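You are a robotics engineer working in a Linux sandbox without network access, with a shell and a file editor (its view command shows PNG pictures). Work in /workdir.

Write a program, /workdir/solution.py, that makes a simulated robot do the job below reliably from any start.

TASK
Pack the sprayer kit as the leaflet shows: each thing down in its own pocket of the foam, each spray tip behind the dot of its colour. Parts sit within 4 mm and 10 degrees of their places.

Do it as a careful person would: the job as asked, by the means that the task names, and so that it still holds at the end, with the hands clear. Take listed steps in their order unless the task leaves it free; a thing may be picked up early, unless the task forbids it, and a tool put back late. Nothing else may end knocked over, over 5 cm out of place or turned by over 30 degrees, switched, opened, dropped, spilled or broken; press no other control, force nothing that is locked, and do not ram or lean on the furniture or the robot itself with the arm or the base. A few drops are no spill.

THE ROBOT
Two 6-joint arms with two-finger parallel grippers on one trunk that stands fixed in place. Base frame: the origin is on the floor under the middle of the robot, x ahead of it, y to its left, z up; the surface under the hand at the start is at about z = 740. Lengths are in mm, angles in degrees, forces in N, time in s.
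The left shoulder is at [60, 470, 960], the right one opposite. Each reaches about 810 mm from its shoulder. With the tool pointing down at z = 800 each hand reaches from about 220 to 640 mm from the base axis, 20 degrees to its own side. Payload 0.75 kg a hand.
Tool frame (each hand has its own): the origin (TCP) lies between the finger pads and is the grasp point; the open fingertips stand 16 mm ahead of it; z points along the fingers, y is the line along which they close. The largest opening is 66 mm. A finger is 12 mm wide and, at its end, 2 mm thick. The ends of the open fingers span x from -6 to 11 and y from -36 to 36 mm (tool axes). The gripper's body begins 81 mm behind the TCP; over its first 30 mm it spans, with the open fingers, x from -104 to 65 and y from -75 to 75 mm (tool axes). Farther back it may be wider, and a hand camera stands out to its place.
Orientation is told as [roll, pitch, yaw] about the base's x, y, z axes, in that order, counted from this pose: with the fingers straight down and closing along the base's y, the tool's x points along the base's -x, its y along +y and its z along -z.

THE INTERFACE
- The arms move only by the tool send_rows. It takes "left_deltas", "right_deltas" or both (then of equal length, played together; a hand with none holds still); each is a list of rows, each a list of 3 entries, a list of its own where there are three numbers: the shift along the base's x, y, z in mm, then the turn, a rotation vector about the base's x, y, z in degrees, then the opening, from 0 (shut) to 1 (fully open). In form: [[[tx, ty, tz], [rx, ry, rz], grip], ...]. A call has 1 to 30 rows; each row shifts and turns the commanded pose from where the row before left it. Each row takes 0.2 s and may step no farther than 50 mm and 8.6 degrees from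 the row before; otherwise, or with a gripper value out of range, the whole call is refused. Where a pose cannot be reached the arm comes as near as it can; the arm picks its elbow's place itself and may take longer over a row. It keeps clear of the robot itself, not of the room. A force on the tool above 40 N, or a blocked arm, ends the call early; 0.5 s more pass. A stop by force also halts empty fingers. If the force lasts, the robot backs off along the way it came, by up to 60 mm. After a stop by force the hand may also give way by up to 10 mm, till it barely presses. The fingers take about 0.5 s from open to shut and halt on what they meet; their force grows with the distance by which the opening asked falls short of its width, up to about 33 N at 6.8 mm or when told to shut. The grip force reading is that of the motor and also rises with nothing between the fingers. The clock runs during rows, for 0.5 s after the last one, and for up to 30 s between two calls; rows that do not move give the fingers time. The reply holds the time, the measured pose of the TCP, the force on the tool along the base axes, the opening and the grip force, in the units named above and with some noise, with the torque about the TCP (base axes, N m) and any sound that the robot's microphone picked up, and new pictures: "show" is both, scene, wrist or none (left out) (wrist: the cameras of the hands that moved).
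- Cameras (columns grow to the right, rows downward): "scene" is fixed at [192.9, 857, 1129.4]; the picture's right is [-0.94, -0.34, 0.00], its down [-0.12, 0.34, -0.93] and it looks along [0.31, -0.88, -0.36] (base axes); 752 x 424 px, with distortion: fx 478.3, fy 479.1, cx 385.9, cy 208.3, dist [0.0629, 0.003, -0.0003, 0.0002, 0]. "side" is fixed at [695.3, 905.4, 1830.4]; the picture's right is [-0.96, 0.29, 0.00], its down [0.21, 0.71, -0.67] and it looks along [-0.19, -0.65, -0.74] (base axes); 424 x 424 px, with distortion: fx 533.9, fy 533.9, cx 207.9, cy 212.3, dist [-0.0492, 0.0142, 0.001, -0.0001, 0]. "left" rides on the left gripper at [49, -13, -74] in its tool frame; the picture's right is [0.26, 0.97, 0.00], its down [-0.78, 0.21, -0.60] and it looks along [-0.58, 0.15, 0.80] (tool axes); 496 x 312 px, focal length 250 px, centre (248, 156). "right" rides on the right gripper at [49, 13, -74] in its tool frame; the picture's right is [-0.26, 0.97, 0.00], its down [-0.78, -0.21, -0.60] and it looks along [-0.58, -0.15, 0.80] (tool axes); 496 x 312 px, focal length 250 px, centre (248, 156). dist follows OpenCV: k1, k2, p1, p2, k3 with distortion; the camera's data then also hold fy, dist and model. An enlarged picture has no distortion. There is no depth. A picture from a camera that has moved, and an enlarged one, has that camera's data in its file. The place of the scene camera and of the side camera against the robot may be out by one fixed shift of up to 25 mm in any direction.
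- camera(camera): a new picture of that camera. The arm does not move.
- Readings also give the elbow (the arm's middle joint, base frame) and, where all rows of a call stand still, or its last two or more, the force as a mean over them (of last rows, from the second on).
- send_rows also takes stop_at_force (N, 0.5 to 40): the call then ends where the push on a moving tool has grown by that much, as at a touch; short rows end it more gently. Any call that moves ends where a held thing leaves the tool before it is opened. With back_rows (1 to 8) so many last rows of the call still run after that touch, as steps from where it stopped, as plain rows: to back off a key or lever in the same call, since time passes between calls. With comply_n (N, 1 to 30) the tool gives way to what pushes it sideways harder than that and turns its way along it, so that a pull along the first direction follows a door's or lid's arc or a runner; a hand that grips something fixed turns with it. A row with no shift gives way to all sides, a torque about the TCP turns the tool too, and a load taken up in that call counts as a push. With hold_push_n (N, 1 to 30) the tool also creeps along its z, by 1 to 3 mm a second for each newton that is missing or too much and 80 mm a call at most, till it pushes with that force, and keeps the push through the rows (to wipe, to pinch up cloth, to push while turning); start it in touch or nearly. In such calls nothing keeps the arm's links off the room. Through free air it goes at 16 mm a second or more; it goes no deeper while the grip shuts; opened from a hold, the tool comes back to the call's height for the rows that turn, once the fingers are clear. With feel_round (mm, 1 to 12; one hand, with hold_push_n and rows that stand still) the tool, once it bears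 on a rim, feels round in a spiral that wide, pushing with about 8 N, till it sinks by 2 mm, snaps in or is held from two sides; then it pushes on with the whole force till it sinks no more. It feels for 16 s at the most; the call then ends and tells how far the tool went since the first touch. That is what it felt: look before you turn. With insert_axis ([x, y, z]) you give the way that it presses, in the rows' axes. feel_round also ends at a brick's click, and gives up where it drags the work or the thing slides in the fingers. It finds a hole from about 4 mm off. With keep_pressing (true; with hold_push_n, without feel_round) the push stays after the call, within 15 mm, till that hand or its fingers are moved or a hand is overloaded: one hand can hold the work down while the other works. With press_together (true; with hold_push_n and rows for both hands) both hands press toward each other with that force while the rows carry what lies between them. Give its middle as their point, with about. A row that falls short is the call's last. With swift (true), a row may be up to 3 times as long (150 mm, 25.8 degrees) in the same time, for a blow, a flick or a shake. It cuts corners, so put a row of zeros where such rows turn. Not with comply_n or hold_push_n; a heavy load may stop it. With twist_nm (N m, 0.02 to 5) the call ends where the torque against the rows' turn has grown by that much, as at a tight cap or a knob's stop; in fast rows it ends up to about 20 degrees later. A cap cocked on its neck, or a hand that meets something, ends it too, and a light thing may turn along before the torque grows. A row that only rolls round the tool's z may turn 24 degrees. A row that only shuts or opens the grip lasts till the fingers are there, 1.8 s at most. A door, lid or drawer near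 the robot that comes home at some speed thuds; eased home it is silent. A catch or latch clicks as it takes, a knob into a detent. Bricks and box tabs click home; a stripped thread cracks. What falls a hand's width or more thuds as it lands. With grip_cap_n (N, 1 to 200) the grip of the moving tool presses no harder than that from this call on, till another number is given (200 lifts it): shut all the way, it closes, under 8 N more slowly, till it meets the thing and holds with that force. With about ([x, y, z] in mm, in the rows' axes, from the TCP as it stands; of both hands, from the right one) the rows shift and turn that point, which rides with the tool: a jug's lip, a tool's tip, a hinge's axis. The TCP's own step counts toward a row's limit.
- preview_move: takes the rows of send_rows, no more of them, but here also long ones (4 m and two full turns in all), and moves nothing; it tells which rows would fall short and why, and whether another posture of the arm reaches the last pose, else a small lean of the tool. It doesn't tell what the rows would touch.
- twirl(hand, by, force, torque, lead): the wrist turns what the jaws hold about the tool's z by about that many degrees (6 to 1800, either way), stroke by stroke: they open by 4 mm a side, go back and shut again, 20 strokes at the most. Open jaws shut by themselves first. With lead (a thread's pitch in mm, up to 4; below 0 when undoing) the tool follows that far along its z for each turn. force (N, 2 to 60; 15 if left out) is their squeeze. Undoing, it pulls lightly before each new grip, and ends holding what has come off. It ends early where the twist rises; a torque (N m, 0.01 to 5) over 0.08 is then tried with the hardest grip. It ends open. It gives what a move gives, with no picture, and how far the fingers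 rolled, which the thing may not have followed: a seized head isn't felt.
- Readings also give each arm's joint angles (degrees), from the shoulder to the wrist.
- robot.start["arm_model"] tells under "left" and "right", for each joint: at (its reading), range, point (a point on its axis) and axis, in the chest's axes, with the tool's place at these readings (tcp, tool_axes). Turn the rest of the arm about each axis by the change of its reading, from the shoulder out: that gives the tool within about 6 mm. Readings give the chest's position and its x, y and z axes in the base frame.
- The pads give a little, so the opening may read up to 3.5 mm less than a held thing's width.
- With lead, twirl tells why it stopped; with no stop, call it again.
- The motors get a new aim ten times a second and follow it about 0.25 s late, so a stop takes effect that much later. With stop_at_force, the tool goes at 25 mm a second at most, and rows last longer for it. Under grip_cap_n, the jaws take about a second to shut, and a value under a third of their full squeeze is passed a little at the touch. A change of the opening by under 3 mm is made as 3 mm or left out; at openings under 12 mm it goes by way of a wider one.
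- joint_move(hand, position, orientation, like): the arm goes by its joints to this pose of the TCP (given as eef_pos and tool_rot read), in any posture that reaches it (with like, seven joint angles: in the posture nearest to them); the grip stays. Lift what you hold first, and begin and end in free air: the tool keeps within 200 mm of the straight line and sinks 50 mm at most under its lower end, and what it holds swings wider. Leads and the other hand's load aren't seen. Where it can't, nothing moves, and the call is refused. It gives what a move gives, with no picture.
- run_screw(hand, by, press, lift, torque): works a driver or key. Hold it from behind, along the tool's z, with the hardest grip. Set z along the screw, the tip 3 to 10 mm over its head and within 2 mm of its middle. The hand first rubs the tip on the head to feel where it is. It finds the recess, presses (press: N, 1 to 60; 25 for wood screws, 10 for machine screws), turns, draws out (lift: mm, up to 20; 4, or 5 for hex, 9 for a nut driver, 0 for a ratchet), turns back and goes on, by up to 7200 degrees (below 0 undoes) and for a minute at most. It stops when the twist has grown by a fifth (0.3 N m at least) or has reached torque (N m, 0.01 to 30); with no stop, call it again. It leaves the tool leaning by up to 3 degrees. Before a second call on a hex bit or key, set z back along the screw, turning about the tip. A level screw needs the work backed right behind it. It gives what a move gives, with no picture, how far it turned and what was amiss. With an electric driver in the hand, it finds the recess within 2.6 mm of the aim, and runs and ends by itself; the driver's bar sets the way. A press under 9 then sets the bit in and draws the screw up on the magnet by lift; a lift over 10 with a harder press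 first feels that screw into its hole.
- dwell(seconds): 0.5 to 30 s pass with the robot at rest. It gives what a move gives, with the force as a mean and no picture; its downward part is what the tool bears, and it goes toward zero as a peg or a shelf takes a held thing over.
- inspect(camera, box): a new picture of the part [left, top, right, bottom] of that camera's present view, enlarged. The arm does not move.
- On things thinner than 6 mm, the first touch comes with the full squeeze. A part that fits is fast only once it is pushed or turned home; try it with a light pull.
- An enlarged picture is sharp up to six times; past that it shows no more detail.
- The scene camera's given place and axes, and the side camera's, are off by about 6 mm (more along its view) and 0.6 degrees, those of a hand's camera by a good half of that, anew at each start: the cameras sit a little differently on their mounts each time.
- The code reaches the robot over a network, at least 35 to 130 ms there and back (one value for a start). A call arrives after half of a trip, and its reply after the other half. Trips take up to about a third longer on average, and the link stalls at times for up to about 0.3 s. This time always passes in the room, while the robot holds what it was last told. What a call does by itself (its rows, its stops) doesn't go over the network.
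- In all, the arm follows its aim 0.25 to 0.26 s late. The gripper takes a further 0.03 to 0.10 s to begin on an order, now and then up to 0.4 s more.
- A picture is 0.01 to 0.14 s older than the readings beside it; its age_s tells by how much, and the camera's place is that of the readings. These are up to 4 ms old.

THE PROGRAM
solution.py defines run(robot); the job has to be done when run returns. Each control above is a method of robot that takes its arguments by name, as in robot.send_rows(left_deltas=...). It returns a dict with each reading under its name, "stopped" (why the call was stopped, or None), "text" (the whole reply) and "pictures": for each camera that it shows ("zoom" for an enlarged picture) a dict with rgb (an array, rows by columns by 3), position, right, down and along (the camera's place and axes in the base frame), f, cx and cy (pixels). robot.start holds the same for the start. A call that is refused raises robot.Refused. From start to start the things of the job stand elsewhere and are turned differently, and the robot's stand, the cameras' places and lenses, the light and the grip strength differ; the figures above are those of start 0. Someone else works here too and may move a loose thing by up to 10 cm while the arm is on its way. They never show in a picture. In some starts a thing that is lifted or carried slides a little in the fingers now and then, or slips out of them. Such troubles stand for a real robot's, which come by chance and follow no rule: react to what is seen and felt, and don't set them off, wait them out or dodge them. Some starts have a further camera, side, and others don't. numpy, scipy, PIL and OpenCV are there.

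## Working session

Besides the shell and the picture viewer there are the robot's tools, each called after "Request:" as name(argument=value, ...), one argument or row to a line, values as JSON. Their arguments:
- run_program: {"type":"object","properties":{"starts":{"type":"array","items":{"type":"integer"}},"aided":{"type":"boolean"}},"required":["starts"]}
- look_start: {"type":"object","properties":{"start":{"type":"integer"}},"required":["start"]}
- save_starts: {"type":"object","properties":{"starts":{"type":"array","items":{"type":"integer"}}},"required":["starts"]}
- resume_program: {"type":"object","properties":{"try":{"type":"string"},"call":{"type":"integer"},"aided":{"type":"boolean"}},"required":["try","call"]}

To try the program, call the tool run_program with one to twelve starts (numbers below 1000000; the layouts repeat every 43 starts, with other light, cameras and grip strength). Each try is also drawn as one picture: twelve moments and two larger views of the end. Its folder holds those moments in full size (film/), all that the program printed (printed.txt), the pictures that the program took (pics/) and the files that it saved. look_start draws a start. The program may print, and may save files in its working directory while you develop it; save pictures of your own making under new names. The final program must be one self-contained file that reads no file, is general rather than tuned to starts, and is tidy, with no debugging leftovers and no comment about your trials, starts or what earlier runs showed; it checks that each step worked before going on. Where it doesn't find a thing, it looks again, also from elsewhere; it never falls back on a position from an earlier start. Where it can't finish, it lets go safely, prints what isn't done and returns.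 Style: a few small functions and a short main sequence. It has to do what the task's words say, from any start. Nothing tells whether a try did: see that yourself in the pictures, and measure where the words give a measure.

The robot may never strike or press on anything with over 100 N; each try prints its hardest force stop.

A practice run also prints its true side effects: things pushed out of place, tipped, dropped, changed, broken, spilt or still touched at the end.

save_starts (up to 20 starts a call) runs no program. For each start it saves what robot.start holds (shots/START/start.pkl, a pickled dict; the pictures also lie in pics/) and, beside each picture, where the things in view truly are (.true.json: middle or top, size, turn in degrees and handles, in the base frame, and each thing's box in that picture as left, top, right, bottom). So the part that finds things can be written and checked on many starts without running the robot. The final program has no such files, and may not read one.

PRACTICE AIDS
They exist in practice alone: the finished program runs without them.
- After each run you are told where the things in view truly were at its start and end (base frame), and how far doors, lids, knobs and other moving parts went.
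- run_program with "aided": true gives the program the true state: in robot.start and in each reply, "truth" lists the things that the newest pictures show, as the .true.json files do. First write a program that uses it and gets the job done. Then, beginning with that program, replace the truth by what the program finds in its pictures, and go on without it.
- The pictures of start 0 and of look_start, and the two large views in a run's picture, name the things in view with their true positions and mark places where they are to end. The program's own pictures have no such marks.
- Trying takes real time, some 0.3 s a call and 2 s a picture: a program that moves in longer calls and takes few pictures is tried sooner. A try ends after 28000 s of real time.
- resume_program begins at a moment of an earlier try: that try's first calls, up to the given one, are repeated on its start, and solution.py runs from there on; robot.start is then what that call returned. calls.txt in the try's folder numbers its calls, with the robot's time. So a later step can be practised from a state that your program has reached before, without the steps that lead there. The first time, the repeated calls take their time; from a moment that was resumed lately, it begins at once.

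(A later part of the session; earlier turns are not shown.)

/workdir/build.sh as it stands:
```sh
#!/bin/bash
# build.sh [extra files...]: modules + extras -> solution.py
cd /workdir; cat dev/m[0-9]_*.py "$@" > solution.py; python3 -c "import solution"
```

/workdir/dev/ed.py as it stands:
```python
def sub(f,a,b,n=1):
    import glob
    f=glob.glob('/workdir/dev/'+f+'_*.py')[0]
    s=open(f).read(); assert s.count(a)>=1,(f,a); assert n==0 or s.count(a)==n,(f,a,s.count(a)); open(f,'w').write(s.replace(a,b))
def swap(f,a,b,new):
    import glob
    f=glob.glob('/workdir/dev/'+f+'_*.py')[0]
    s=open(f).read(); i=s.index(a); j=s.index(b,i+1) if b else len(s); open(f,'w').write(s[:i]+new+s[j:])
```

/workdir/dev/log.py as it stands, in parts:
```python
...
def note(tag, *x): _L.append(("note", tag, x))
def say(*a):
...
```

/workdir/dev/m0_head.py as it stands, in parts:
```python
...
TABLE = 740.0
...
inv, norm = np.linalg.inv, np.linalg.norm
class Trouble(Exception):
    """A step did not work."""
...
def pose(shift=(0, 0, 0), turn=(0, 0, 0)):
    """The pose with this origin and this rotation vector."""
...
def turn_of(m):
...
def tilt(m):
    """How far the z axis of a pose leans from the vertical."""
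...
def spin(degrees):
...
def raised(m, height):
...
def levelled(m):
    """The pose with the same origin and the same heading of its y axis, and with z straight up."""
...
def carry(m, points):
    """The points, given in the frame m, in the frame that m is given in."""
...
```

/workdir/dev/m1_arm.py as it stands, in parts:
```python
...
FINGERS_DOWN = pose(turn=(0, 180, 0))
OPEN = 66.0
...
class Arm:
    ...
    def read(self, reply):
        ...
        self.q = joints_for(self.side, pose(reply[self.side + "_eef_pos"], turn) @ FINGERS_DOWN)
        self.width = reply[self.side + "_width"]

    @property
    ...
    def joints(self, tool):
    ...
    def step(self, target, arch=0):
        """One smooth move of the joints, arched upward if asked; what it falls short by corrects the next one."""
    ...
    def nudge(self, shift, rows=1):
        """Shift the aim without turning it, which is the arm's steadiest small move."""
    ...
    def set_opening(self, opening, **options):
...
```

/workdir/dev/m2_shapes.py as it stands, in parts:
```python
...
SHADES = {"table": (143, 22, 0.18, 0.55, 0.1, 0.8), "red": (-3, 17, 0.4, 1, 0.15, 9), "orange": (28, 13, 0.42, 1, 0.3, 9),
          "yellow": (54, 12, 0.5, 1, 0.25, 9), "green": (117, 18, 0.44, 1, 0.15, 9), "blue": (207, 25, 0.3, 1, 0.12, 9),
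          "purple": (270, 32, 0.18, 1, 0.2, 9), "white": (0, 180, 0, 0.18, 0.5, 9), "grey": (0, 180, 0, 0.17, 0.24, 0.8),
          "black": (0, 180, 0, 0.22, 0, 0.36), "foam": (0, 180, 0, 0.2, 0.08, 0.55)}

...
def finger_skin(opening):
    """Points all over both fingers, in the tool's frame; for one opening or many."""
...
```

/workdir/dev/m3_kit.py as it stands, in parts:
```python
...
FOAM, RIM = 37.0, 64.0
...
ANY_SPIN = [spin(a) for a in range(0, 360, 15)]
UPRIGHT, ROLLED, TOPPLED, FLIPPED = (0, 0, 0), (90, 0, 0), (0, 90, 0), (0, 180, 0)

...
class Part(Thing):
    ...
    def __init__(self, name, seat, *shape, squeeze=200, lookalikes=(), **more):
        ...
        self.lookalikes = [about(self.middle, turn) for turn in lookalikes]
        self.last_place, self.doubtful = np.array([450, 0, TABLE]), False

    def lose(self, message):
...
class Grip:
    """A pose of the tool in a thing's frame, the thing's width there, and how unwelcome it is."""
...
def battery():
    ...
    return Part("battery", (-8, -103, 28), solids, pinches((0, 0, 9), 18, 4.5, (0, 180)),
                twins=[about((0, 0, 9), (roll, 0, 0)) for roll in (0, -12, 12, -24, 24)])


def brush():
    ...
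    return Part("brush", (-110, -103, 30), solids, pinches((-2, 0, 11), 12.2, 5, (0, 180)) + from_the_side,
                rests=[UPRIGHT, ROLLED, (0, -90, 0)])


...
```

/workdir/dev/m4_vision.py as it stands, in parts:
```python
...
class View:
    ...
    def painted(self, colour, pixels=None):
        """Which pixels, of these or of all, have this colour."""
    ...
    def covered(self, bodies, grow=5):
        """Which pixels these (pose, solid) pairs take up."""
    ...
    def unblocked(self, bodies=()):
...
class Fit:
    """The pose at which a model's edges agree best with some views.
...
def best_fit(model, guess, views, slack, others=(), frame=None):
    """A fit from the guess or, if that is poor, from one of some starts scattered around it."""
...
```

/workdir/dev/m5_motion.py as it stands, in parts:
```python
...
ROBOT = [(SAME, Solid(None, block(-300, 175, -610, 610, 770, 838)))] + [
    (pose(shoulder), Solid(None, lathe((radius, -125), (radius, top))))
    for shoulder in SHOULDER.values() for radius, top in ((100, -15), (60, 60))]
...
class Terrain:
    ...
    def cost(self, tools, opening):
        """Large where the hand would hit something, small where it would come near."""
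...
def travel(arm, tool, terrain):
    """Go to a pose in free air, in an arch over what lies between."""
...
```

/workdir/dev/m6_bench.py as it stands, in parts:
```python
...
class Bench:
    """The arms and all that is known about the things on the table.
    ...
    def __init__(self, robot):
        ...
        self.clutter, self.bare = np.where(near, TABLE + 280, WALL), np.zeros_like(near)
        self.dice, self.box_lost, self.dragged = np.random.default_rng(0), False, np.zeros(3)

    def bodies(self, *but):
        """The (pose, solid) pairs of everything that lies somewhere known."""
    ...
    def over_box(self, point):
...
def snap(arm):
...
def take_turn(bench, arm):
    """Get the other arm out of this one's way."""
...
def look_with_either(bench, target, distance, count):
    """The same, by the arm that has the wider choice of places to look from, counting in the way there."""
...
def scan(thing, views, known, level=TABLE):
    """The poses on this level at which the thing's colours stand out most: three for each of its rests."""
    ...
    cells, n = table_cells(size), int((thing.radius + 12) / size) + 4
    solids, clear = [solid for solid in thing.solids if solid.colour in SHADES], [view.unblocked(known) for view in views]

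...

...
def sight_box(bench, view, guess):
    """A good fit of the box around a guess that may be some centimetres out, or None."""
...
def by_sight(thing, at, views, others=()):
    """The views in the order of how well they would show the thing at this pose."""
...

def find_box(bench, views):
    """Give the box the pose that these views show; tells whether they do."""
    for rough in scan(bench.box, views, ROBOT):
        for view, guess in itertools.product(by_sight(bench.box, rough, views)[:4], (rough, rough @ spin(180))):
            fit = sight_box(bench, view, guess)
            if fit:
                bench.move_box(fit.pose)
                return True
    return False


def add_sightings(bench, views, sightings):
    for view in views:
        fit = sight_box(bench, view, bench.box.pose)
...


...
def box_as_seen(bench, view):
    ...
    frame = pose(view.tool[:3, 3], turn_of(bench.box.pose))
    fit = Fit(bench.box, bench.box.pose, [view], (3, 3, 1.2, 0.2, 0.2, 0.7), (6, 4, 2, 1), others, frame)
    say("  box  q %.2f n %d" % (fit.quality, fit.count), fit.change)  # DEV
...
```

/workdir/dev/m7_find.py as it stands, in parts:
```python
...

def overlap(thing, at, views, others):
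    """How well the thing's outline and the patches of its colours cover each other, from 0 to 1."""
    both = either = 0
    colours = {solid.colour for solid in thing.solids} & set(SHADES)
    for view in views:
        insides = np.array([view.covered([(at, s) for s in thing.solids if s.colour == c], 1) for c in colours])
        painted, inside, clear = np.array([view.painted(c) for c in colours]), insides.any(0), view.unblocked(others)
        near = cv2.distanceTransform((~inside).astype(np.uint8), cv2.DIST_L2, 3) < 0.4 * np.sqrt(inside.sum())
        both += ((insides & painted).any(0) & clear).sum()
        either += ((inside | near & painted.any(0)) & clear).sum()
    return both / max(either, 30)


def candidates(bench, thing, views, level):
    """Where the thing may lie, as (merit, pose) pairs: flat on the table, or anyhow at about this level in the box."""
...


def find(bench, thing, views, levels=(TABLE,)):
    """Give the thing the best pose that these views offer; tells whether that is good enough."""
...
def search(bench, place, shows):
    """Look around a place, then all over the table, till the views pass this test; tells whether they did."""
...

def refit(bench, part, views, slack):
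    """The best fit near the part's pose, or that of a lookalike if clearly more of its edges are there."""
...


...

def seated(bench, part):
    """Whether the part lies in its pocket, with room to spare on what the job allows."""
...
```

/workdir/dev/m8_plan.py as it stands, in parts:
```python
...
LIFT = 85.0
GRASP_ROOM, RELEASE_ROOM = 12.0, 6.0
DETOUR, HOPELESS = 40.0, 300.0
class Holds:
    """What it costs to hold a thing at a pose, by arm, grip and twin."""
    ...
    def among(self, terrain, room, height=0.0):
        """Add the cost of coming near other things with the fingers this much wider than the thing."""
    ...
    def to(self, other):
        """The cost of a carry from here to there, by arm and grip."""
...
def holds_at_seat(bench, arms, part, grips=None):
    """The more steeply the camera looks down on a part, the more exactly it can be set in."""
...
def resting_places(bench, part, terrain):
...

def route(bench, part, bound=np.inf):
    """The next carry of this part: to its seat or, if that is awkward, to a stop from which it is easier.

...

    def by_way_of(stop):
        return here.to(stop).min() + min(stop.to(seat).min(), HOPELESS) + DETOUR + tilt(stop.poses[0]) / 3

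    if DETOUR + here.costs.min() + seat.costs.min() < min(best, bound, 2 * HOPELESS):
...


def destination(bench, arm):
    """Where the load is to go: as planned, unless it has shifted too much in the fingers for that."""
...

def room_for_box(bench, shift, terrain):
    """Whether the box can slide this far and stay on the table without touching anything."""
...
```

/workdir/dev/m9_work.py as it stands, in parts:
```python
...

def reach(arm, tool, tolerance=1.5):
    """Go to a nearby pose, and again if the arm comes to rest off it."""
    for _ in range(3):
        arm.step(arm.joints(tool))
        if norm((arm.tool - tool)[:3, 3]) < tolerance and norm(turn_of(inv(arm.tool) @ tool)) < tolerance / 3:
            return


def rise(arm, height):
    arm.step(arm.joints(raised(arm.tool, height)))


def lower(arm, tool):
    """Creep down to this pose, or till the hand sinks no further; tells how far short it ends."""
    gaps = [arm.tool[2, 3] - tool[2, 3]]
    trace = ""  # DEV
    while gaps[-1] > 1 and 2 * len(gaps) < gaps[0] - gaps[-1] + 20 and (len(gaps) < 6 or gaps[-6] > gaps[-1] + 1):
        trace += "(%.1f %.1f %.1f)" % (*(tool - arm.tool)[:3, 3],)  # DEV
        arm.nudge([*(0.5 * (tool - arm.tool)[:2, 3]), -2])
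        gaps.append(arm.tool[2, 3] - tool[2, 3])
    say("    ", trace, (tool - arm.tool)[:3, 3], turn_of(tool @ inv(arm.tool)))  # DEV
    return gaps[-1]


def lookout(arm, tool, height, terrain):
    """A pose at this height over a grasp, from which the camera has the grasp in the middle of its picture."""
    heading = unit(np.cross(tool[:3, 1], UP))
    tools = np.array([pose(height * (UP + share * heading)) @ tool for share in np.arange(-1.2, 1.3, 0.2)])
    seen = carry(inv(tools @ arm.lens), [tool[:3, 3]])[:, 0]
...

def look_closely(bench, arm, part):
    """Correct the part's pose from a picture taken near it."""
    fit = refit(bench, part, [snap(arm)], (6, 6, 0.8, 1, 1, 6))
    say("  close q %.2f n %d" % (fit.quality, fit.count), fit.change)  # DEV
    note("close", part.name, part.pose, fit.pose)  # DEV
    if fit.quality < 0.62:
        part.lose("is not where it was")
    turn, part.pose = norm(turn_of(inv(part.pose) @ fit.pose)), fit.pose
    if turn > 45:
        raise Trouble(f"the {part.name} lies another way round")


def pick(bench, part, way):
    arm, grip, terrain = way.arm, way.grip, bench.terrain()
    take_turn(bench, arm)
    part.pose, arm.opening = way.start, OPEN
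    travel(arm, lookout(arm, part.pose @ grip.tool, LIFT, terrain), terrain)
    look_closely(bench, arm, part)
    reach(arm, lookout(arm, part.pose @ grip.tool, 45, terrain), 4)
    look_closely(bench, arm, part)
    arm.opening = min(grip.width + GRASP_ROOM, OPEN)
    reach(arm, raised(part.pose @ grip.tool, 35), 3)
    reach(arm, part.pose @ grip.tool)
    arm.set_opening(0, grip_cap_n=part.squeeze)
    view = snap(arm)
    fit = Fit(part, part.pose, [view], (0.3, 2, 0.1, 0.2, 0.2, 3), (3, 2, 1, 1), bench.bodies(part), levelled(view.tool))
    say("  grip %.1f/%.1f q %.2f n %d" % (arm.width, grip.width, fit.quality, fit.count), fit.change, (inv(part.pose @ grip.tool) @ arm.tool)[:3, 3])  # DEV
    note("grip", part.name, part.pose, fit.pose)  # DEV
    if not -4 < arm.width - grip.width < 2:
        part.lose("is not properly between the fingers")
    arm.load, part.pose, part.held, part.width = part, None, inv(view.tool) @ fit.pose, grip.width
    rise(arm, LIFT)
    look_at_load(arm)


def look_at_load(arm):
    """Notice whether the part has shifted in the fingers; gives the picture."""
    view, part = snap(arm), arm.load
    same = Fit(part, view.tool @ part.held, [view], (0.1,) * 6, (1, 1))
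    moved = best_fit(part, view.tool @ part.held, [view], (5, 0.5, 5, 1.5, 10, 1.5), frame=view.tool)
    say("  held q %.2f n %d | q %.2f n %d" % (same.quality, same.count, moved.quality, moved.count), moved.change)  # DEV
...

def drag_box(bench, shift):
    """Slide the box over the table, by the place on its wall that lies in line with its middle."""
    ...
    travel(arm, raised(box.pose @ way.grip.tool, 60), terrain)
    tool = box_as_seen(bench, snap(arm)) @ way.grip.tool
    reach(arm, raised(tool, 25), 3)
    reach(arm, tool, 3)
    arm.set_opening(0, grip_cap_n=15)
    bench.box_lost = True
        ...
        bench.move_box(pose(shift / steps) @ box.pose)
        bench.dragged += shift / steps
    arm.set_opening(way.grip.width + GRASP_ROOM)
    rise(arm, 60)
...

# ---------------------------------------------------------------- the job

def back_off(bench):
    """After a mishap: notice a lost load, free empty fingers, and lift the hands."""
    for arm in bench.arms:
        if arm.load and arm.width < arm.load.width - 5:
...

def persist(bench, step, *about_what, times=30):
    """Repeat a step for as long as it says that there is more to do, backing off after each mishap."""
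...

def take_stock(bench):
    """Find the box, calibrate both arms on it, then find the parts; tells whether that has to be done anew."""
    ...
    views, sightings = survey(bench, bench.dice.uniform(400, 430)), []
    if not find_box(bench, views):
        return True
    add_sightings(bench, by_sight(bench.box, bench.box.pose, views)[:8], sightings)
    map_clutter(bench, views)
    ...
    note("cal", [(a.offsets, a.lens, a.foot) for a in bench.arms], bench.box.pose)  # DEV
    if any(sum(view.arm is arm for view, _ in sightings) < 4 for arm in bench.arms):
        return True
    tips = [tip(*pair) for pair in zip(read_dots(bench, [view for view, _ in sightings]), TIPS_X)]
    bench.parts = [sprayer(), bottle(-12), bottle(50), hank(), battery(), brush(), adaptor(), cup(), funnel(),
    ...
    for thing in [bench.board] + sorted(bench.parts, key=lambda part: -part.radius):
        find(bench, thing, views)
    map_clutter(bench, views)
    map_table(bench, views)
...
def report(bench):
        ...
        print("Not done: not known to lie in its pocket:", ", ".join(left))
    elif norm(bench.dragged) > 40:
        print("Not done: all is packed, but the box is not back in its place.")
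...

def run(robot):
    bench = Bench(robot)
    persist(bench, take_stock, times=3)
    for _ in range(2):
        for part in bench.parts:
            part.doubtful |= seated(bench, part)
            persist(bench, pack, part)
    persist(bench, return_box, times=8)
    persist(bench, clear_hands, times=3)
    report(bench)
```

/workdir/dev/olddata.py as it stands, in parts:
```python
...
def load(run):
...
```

```bash
cd /workdir; python3 - <<'E'
import sys; sys.path.insert(0,'/workdir/dev')
from ed import *
# clock
sub('m1','''        self.width = reply[self.side + "_width"]
''','''        self.width, self.time = reply[self.side + "_width"], reply["time_s"]
''')
# colours
sub('m2','''"foam": (0, 180, 0, 0.2, 0.08, 0.55)}''','''"foam": (0, 180, 0, 0.2, 0.08, 0.55),
          "light": (0, 180, 0, 0.4, 0.25, 9)}''')
sub('m6','''[solid for solid in thing.solids if solid.colour in SHADES], [view''','''[solid for solid in thing.solids if solid.colour != "light"], [view''')
swap('m7','def overlap(','def candidates','''def overlap(thing, at, views, others):
    """How well the thing's outline and the patches of its colours cover each other, from 0 to 1."""
    both = either = 0
    for view in views:
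        shapes = {colour: view.covered([(at, solid) for solid in thing.solids if solid.colour == colour], 1)
                  for colour in {solid.colour for solid in thing.solids}}
        inside, clear = np.any([*shapes.values()], 0), view.unblocked(others)
        near = cv2.distanceTransform((~inside).astype(np.uint8), cv2.DIST_L2, 3) < 0.4 * np.sqrt(inside.sum())
        both += (np.any([shape & view.painted(colour) for colour, shape in shapes.items()], 0) & clear).sum()
        either += ((inside | near & view.painted(thing.solids[0].colour)) & clear).sum()
    return both / max(either, 30)


''')
swap('m7','def refit(','def seated','''def refit(bench, part, views):
    """The best fit near the part's pose, or that of a lookalike if the views clearly speak for it."""
    others = bench.bodies(part)
    fit = best_fit(part, part.pose, views, (3, 3, 5, 8, 8, 3), others)
    rivals = [fit] + [Fit(part, fit.pose @ turn, views, (3, 3, 3, 5, 5, 3), (4, 2, 1, 1), others)
                      for turn in part.lookalikes]
    merits = [rival.count * rival.quality * (0.1 + overlap(part, rival.pose, views, others)) for rival in rivals]
    if part.lookalikes: say("  rivals", np.round(merits))  # DEV
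    return fit if merits[0] > 0.85 * max(merits) else rivals[np.argmax(merits)]


def check(bench, part):
    """Measure from several sides how a part lies; in the box, look again before believing that it lies wrong."""
    from_box, boxed = inv(bench.box.pose) @ part.pose, bench.over_box(part.place)
    for distance, count in ((130, 3), (170, 5)):
        part.pose = bench.box.pose @ from_box
        views = look_with_either(bench, part.place, distance + part.radius, count)
        for view, box in [(view, box_as_seen(bench, view)) for view in views if boxed]:
            view.offset = bench.box.pose @ inv(box)
        fit = refit(bench, part, views)
        say("  check", part.name, "q %.2f n %d" % (fit.quality, fit.count), fit.change)  # DEV
        note("check", part.name, part.pose, fit.pose, [view.offset for view in views], [p.pose for p in bench.parts], bench.box.pose)  # DEV
        part.pose = fit.pose
        if fit.quality > 0.6 and (seated(bench, part) or not boxed):
            break
    if fit.quality < 0.55:
        part.lose("does not lie as expected")
    part.doubtful, part.checked = False, True


''')
sub('m3','''self.last_place, self.doubtful = np.array([450, 0, TABLE]), False''','''self.last_place, self.doubtful, self.checked = np.array([450, 0, TABLE]), False, False''')
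sub('m3','''for roll in (0, -12, 12, -24, 24)])''','''for roll in (0, -12, 12, -24, 24)], lookalikes=[REVERSED])''')
sub('m3','''rests=[UPRIGHT, ROLLED, (0, -90, 0)])''','''rests=[UPRIGHT, ROLLED, (0, -90, 0)], lookalikes=[REVERSED, ROLLED])''')
sub('m3','''UPRIGHT, ROLLED, TOPPLED, FLIPPED = (0, 0, 0), (90, 0, 0), (0, 90, 0), (0, 180, 0)''','''UPRIGHT, ROLLED, TOPPLED, FLIPPED, REVERSED = (0, 0, 0), (90, 0, 0), (0, 90, 0), (0, 180, 0), (0, 0, 180)''')
# box
swap('m6','def find_box(','def add_sightings','''def find_box(bench, views):
    """Give the box the pose that these views show; tells whether they do."""
    last_known = [] if bench.box.pose is None else [bench.box.pose]
    for rough in itertools.chain(last_known, scan(bench.box, views, ROBOT)):
        for guess, view in itertools.product((rough, rough @ spin(180)), by_sight(bench.box, rough, views)[:4]):
            fit = sight_box(bench, view, guess)
            if fit:
                bench.move_box(fit.pose)
                return True
    return False


''')
swap('m6','''    fit = Fit(bench.box, bench.box.pose, [view], (3, 3, 1.2''',None,'''    fit = Fit(bench.box, bench.box.pose, [view], (3, 3, 0.2, 0.2, 0.2, 0.7), (6, 4, 2, 1), others, frame)
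    say("  box  q %.2f n %d" % (fit.quality, fit.count), fit.change)  # DEV
    note("box", fit.pose, bench.box.pose, [p.pose for p in bench.parts], load and (load.name, load.held))  # DEV
    if fit.quality > 0.65 and fit.count > 30 and abs(fit.change[2]) < 1.5:
        bench.move_box(fit.pose)
        return fit.pose
    if fit.quality < 0.5 and fit.seen > 100:
        bench.box_lost = True
        raise Trouble("the box is not where it was")
    return bench.box.pose
''')
sub('m6','''self.dice, self.box_lost, self.dragged = np.random.default_rng(0), False, np.zeros(3)''','''self.dice, self.box_lost, self.box_home = np.random.default_rng(0), False, None''')
# planning
sub('m8','''        return here.to(stop).min() + min(stop.to(seat).min(), HOPELESS) + DETOUR + tilt(stop.poses[0]) / 3
''','''        return here.to(stop).min() + min(stop.to(seat).min(), HOPELESS) + DETOUR + hazard(part, stop.poses[0])
''')
sub('m8','''def route(bench''','''def hazard(part, stop):
    """A cost for leaving a part other than upright on the table."""
    return tilt(stop) / 3 + (carry(stop, part.points)[:, 2].min() - TABLE) / 2.5


def route(bench''')
swap('m8','def destination(','def room_for_box','''def destination(bench, arm, regrip=False):
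    """Where the load is to go: as planned, unless it has shifted too much for that or has to be gripped anew."""
    part, terrain = arm.load, bench.terrain()
    grips = [Grip(inv(part.held), part.width)]

    def holds_at(stop):
        if stop is None:
            return holds_at_seat(bench, [arm], part, grips)
        return Holds([arm], part, stop, grips).among(terrain, RELEASE_ROOM)

    if regrip or holds_at(part.stop).costs.min() >= HOPELESS:
        part.stop = min(itertools.islice(resting_places(bench, part, terrain), 300), default=part.stop,
                        key=lambda stop: holds_at(stop).costs.min() + hazard(part, stop))
    holds = holds_at(part.stop)
    return holds.poses[holds.costs.argmin()]


''')
# work
swap('m9','def reach(','def lookout','''def reach(arm, tool, tolerance=1.5):
    """Go to a nearby pose, and again if the arm comes to rest off it."""
    for _ in range(3):
        arm.step(arm.joints(tool))
        if norm((arm.tool - tool)[:3, 3]) < tolerance and norm(turn_of(inv(arm.tool) @ tool)) < tolerance / 3:
            return


def rise(arm, height):
    arm.step(arm.joints(raised(arm.tool, height)))


def lower(arm, tool):
    """Creep down to this pose, or till the hand sinks no further; tells how far short it ends.

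    The first move takes up the joints' friction, so that a halt after it is a touch."""
    trace = "(%.1f %.1f %.1f)" % (*(tool - arm.tool)[:3, 3],)  # DEV
    rise(arm, -3)
    gaps = [arm.tool[2, 3] - tool[2, 3]]
    while gaps[-1] > 1 and 2 * len(gaps) < gaps[0] - gaps[-1] + 16 and (len(gaps) < 5 or gaps[-5] > gaps[-1] + 1):
        trace += "(%.1f %.1f %.1f)" % (*(tool - arm.tool)[:3, 3],)  # DEV
        arm.nudge([*(0.5 * (tool - arm.tool)[:2, 3]), -2])
        gaps.append(arm.tool[2, 3] - tool[2, 3])
    say("    ", trace, (tool - arm.tool)[:3, 3], turn_of(tool @ inv(arm.tool)))  # DEV
    return gaps[-1]


''')
swap('m9','def look_closely(','def drag_box','''def look_closely(bench, arm, part):
    """Correct the part's pose from a picture taken near it."""
    fit = best_fit(part, part.pose, [snap(arm)], (6, 6, 0.8, 1, 1, 6), bench.bodies(part))
    say("  close q %.2f n %d" % (fit.quality, fit.count), fit.change)  # DEV
    note("close", part.name, part.pose, fit.pose)  # DEV
    if fit.quality < 0.5:
        part.lose("is not where it was")
    if fit.quality < 0.78 and not part.checked:
        part.lose("needs a second look")
    part.pose = fit.pose


def straddle(arm, tool, width, terrain):
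    """Bring the fingers down on both sides of what they are to grip, as wide apart as there is room for."""
    openings = np.minimum(width + GRASP_ROOM + np.arange(0, 17, 4), OPEN)
    arm.opening = min(openings, key=lambda opening: terrain.cost(tool, opening) - opening / 10)
    reach(arm, raised(tool, 35), 3)
    arm.step(arm.joints(raised(tool, 18)))
    reach(arm, tool)
    if norm((arm.tool - tool)[:3, 3]) > 5:
        raise Trouble(f"something is in the way of the {arm.side} hand")


def pick(bench, part, way):
    arm, grip, terrain = way.arm, way.grip, bench.terrain()
    take_turn(bench, arm)
    part.pose, arm.opening = way.start, OPEN
    travel(arm, lookout(arm, part.pose @ grip.tool, LIFT, terrain), terrain)
    look_closely(bench, arm, part)
    reach(arm, lookout(arm, part.pose @ grip.tool, 45, terrain), 4)
    look_closely(bench, arm, part)
    part.doubtful = True
    straddle(arm, part.pose @ grip.tool, grip.width, terrain)
    arm.set_opening(0, grip_cap_n=part.squeeze)
    view = snap(arm)
    fit = Fit(part, part.pose, [view], (0.3, 2, 0.1, 0.2, 0.2, 3), (3, 2, 1, 1), bench.bodies(part), levelled(view.tool))
    say("  grip %.1f/%.1f q %.2f n %d" % (arm.width, grip.width, fit.quality, fit.count), fit.change, (inv(part.pose @ grip.tool) @ arm.tool)[:3, 3])  # DEV
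    note("grip", part.name, part.pose, fit.pose)  # DEV
    if not -4 < arm.width - grip.width < 2:
        part.lose("is not properly between the fingers")
    arm.load, part.pose, part.held, part.width = part, None, inv(view.tool) @ fit.pose, grip.width
    rise(arm, LIFT)
    look_at_load(arm)


def look_at_load(arm):
    """Notice whether the part has shifted in the fingers; gives the picture."""
    view, part = snap(arm), arm.load
    same = Fit(part, view.tool @ part.held, [view], (0.1,) * 6, (1, 1))
    moved = best_fit(part, view.tool @ part.held, [view], (5, 0.5, 5, 1.5, 10, 1.5), frame=view.tool)
    say("  held q %.2f n %d | q %.2f n %d" % (same.quality, same.count, moved.quality, moved.count), moved.change)  # DEV
    note("held", part.name, same.pose, moved.pose)  # DEV
    if moved.quality > max(same.quality + 0.15, 0.6):
        part.held = inv(view.tool) @ moved.pose
    return view


def set_in(bench, arm, goal):
    """Lower the load into its pocket, trying along a spiral where it meets the foam; tells whether it went in."""
    part, terrain, in_box = arm.load, bench.terrain(), inv(bench.box.pose) @ goal
    depth, heading = FOAM - part.seat[2, 3], bench.dice.uniform(0, 360)
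    spare = min(terrain.depth(carry(raised(goal @ inv(part.held), -1), finger_skin(part.width + RELEASE_ROOM)))[0], 5)

    def aim():
        view = look_at_load(arm)
        return box_as_seen(bench, view) @ in_box @ inv(part.held)

    tool = aim()
    for attempt in range(6):
        reach(arm, raised(tool, depth + 18))
        tool = aim()
        beside = pose(carry(spin(heading + 137.5 * attempt), [(0.85 * np.sqrt(attempt), 0, 0)])[0]) @ tool
        arm.step(arm.joints(raised(beside, depth + 10)))
        short = lower(arm, raised(beside, spare))
        well_in = short + spare < max(0.45 * depth, depth - 12)
        if short < 1.5 or well_in and tilt(look_at_load(arm).tool @ part.held @ inv(goal)) < 10:
            say("  tries", attempt + 1, "spare %.1f" % spare)  # DEV
            part.pose = bench.box.pose @ in_box
            return True
    say("  tries 99")  # DEV
    return False


def set_down(bench, arm, goal):
    """Lower the load onto its stop."""
    part, view = arm.load, look_at_load(arm)
    seen = box_as_seen(bench, view) @ inv(bench.box.pose) @ goal if bench.over_box(goal[:3, 3]) else goal
    reach(arm, raised(seen @ inv(part.held), 12))
    lower(arm, raised(seen @ inv(part.held), -3))
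    part.pose = goal


def let_go(arm):
    """Stop pressing, open the fingers a little, and lift them clear before opening them fully."""
    part, arm.load = arm.load, None
    arm.step(arm.q)
    arm.set_opening(part.width + RELEASE_ROOM)
    rise(arm, 30)
    arm.opening = OPEN
    rise(arm, LIFT - 30)


def put(bench, arm):
    """Put the load into its pocket or at its stop. What does not go in is given a stop, to be gripped anew."""
    part, goal = arm.load, destination(bench, arm)
    take_turn(bench, arm)
    travel(arm, raised(goal @ inv(part.held), LIFT), bench.terrain())
    if part.stop is not None:
        set_down(bench, arm, goal)
    elif not set_in(bench, arm, goal):
        destination(bench, arm, regrip=True)
        raise Trouble(f"the {part.name} does not go into its pocket")
    let_go(arm)


''')
sub('m9','''    tool = box_as_seen(bench, snap(arm)) @ way.grip.tool
    reach(arm, raised(tool, 25), 3)
    reach(arm, tool, 3)
''','''    tool = box_as_seen(bench, snap(arm)) @ way.grip.tool
    straddle(arm, tool, way.grip.width, terrain)
''')
sub('m9','''        bench.dragged += shift / steps
''','')
swap('m9','def persist(','def take_stock','''def persist(bench, step, *about_what, mishaps=8, until=PATIENCE):
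    """Repeat a step for as long as it says that there is more to do, backing off after each mishap."""
    shaken = False
    for _ in range(5 * mishaps):
        if not mishaps or max(arm.time for arm in bench.arms) > until:
            return
        try:
            if shaken:
                back_off(bench)
            shaken = False
            if not step(bench, *about_what):
                return
        except (Trouble, bench.robot.Refused, ValueError) as trouble:
            print(trouble)
            say("TROUBLE", trouble, _tb.format_exc() if isinstance(trouble, ValueError) else "")  # DEV
            shaken, mishaps = True, mishaps - 1


def tidy_up(bench):
    """Find the box again if need be, or set down what a hand holds; tells whether there was such a thing to do."""
    holding = [arm for arm in bench.arms if arm.load]
    if bench.box_lost:
        if not search(bench, bench.box.place, functools.partial(find_box, bench)):
            raise Trouble("the box is not to be seen")
        bench.box_lost = False
    elif holding:
        put(bench, holding[0])
    else:
        return False
    return True


def pack(bench, part):
    """Take the next step toward having this part in its pocket; tells whether there are more."""
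    if tidy_up(bench):
        return True
    if part.pose is None:
        levels = (TABLE, TABLE + 32, TABLE + 58)
        part.doubtful = search(bench, part.last_place, lambda views: find(bench, part, views, levels))
        return part.doubtful
    if part.doubtful:
        check(bench, part)
        return True
    if seated(bench, part):
        return False
    cost, way, part.stop = route(bench, part)
    say(part.name, way.arm.side, "cost %.0f total %.0f lean %.0f" % (way.cost, cost, tilt(way.start @ way.grip.tool @ FINGERS_DOWN)), "" if part.stop is None else ("stop", part.stop[:3, 3], round(tilt(part.stop))))  # DEV
    shift = helpful_shift(bench, part, cost)
    if shift.any():
        drag_box(bench, shift)
    elif way.cost < HOPELESS:
        pick(bench, part, way)
    return shift.any() or way.cost < HOPELESS


def return_box(bench):
    """Slide the box back to where it stood."""
    if tidy_up(bench):
        return True
    if norm(bench.box_home - bench.box.place) < 25:
        return False
    drag_box(bench, bench.box_home - bench.box.place)
    return True


''')
sub('m9','''        find(bench, thing, views)
    map_clutter''','''        thing.doubtful = find(bench, thing, views) and tilt(thing.pose) > 20
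    bench.box_home = bench.box.place
    map_clutter''')
sub('m9','''    elif norm(bench.dragged) > 40:''','''    elif norm(bench.box_home - bench.box.place) > 45:''')
swap('m9','def run(robot)',None,'''def run(robot):
    bench = Bench(robot)
    persist(bench, take_stock, mishaps=3)
    for _ in range(2):
        for part in bench.parts:
            part.doubtful |= seated(bench, part)
            persist(bench, pack, part)
    if bench.parts:
        persist(bench, return_box, mishaps=3, until=1.2 * PATIENCE)
    persist(bench, clear_hands, mishaps=3, until=np.inf)
    report(bench)
''')
sub('m9','''# ---------------------------------------------------------------- the job
''','''# ---------------------------------------------------------------- the job

PATIENCE = 4500.0  # seconds on the robot's clock

''')
sub('m9','''    if not find_box(bench, views):
        return True
''','''    if not find_box(bench, views):
        raise Trouble("the box is not to be seen")
''')
sub('m9','''for arm in bench.arms):
        return True
''','''for arm in bench.arms):
        raise Trouble("the box was not seen well enough")
''')
E
./build.sh dev/log.py; grep -n 'def take_stock' -A28 dev/m9_work.py | head -5; ls tmp/*.py | tr '\n' ' '
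```

```text
261:def take_stock(bench):
262-    """Find the box, calibrate both arms on it, then find the parts; tells whether that has to be done anew."""
263-    for arm in bench.arms:
264-        arm.jump(arm.joints(park_pose(arm)))
265-    views, sightings = survey(bench, bench.dice.uniform(400, 430)), []
tmp/a1.py tmp/a2.py tmp/a3.py tmp/a4.py tmp/a5.py tmp/a6.py tmp/a7.py tmp/a8.py tmp/b1.py tmp/b2.py tmp/b3.py tmp/b4.py tmp/c1.py tmp/d1.py tmp/e1.py tmp/e2.py tmp/e3.py tmp/f1.py tmp/f2.py tmp/g1.py tmp/h1.py tmp/h2.py tmp/h3.py tmp/h4.py tmp/p1.py tmp/p2.py tmp/p3.py tmp/s1.py tmp/v1.py tmp/v2.py tmp/z1.py 
```

```bash
cd /workdir && ls && ls dev tmp | head -100 && wc -l dev/m*.py && cat build.sh
```

```text
build.sh
dev
mont.py
old
pics
runs
shots
solution.py
start0
tmp
dev:
base0.py
boxfit.py
e1.py
e2.py
e3.py
e4.py
e5.py
e6.py
e7.py
e8.py
e9.py
ed.py
fitshape.py
log.py
m0_head.py
m1_arm.py
m2_shapes.py
m3_kit.py
m4_vision.py
m5_motion.py
m6_bench.py
m7_find.py
m8_plan.py
m9_work.py
olddata.py
rp.py
st.sh
t1.py
tr.py
truth.py
u.py
v1.py
v2.py
v3.py
v4.py
x1.py
x2.py
x3.py
x4.py

tmp:
a.png
a.txt
a1.py
a2.py
a3.py
a4.py
a5.py
a6.py
a7.py
a8.py
b.txt
b1.py
b2.py
b3.py
b4.py
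box.pkl
c1.py
cal4.pkl
cal_005_start1.pkl
cal_005_start2.pkl
cal_005_start5.pkl
close.pkl
d1.py
dq_005_start1_left.pkl
dq_005_start1_right.pkl
dq_005_start2_left.pkl
dq_005_start2_right.pkl
dq_005_start5_left.pkl
dq_005_start5_right.pkl
e1.py
e2.py
e3.py
f1.py
f2.py
g1.py
h1.py
h2.py
h3.py
h4.py
left.png
m.png
m1.png
m2.png
o1.txt
o2.txt
old_005_start1.pkl
old_005_start2.pkl
old_006.pkl
p1.py
p2.py
p3.py
right.png
s1.py
spr.pkl
v1.py
v2.py
z1.py
   67 dev/m0_head.py
  135 dev/m1_arm.py
  116 dev/m2_shapes.py
  172 dev/m3_kit.py
  170 dev/m4_vision.py
   77 dev/m5_motion.py
  257 dev/m6_bench.py
   99 dev/m7_find.py
  143 dev/m8_plan.py
  321 dev/m9_work.py
 1557 total
#!/bin/bash
# build.sh [extra files...]: modules + extras -> solution.py
cd /workdir; cat dev/m[0-9]_*.py "$@" > solution.py; python3 -c "import solution" 
```

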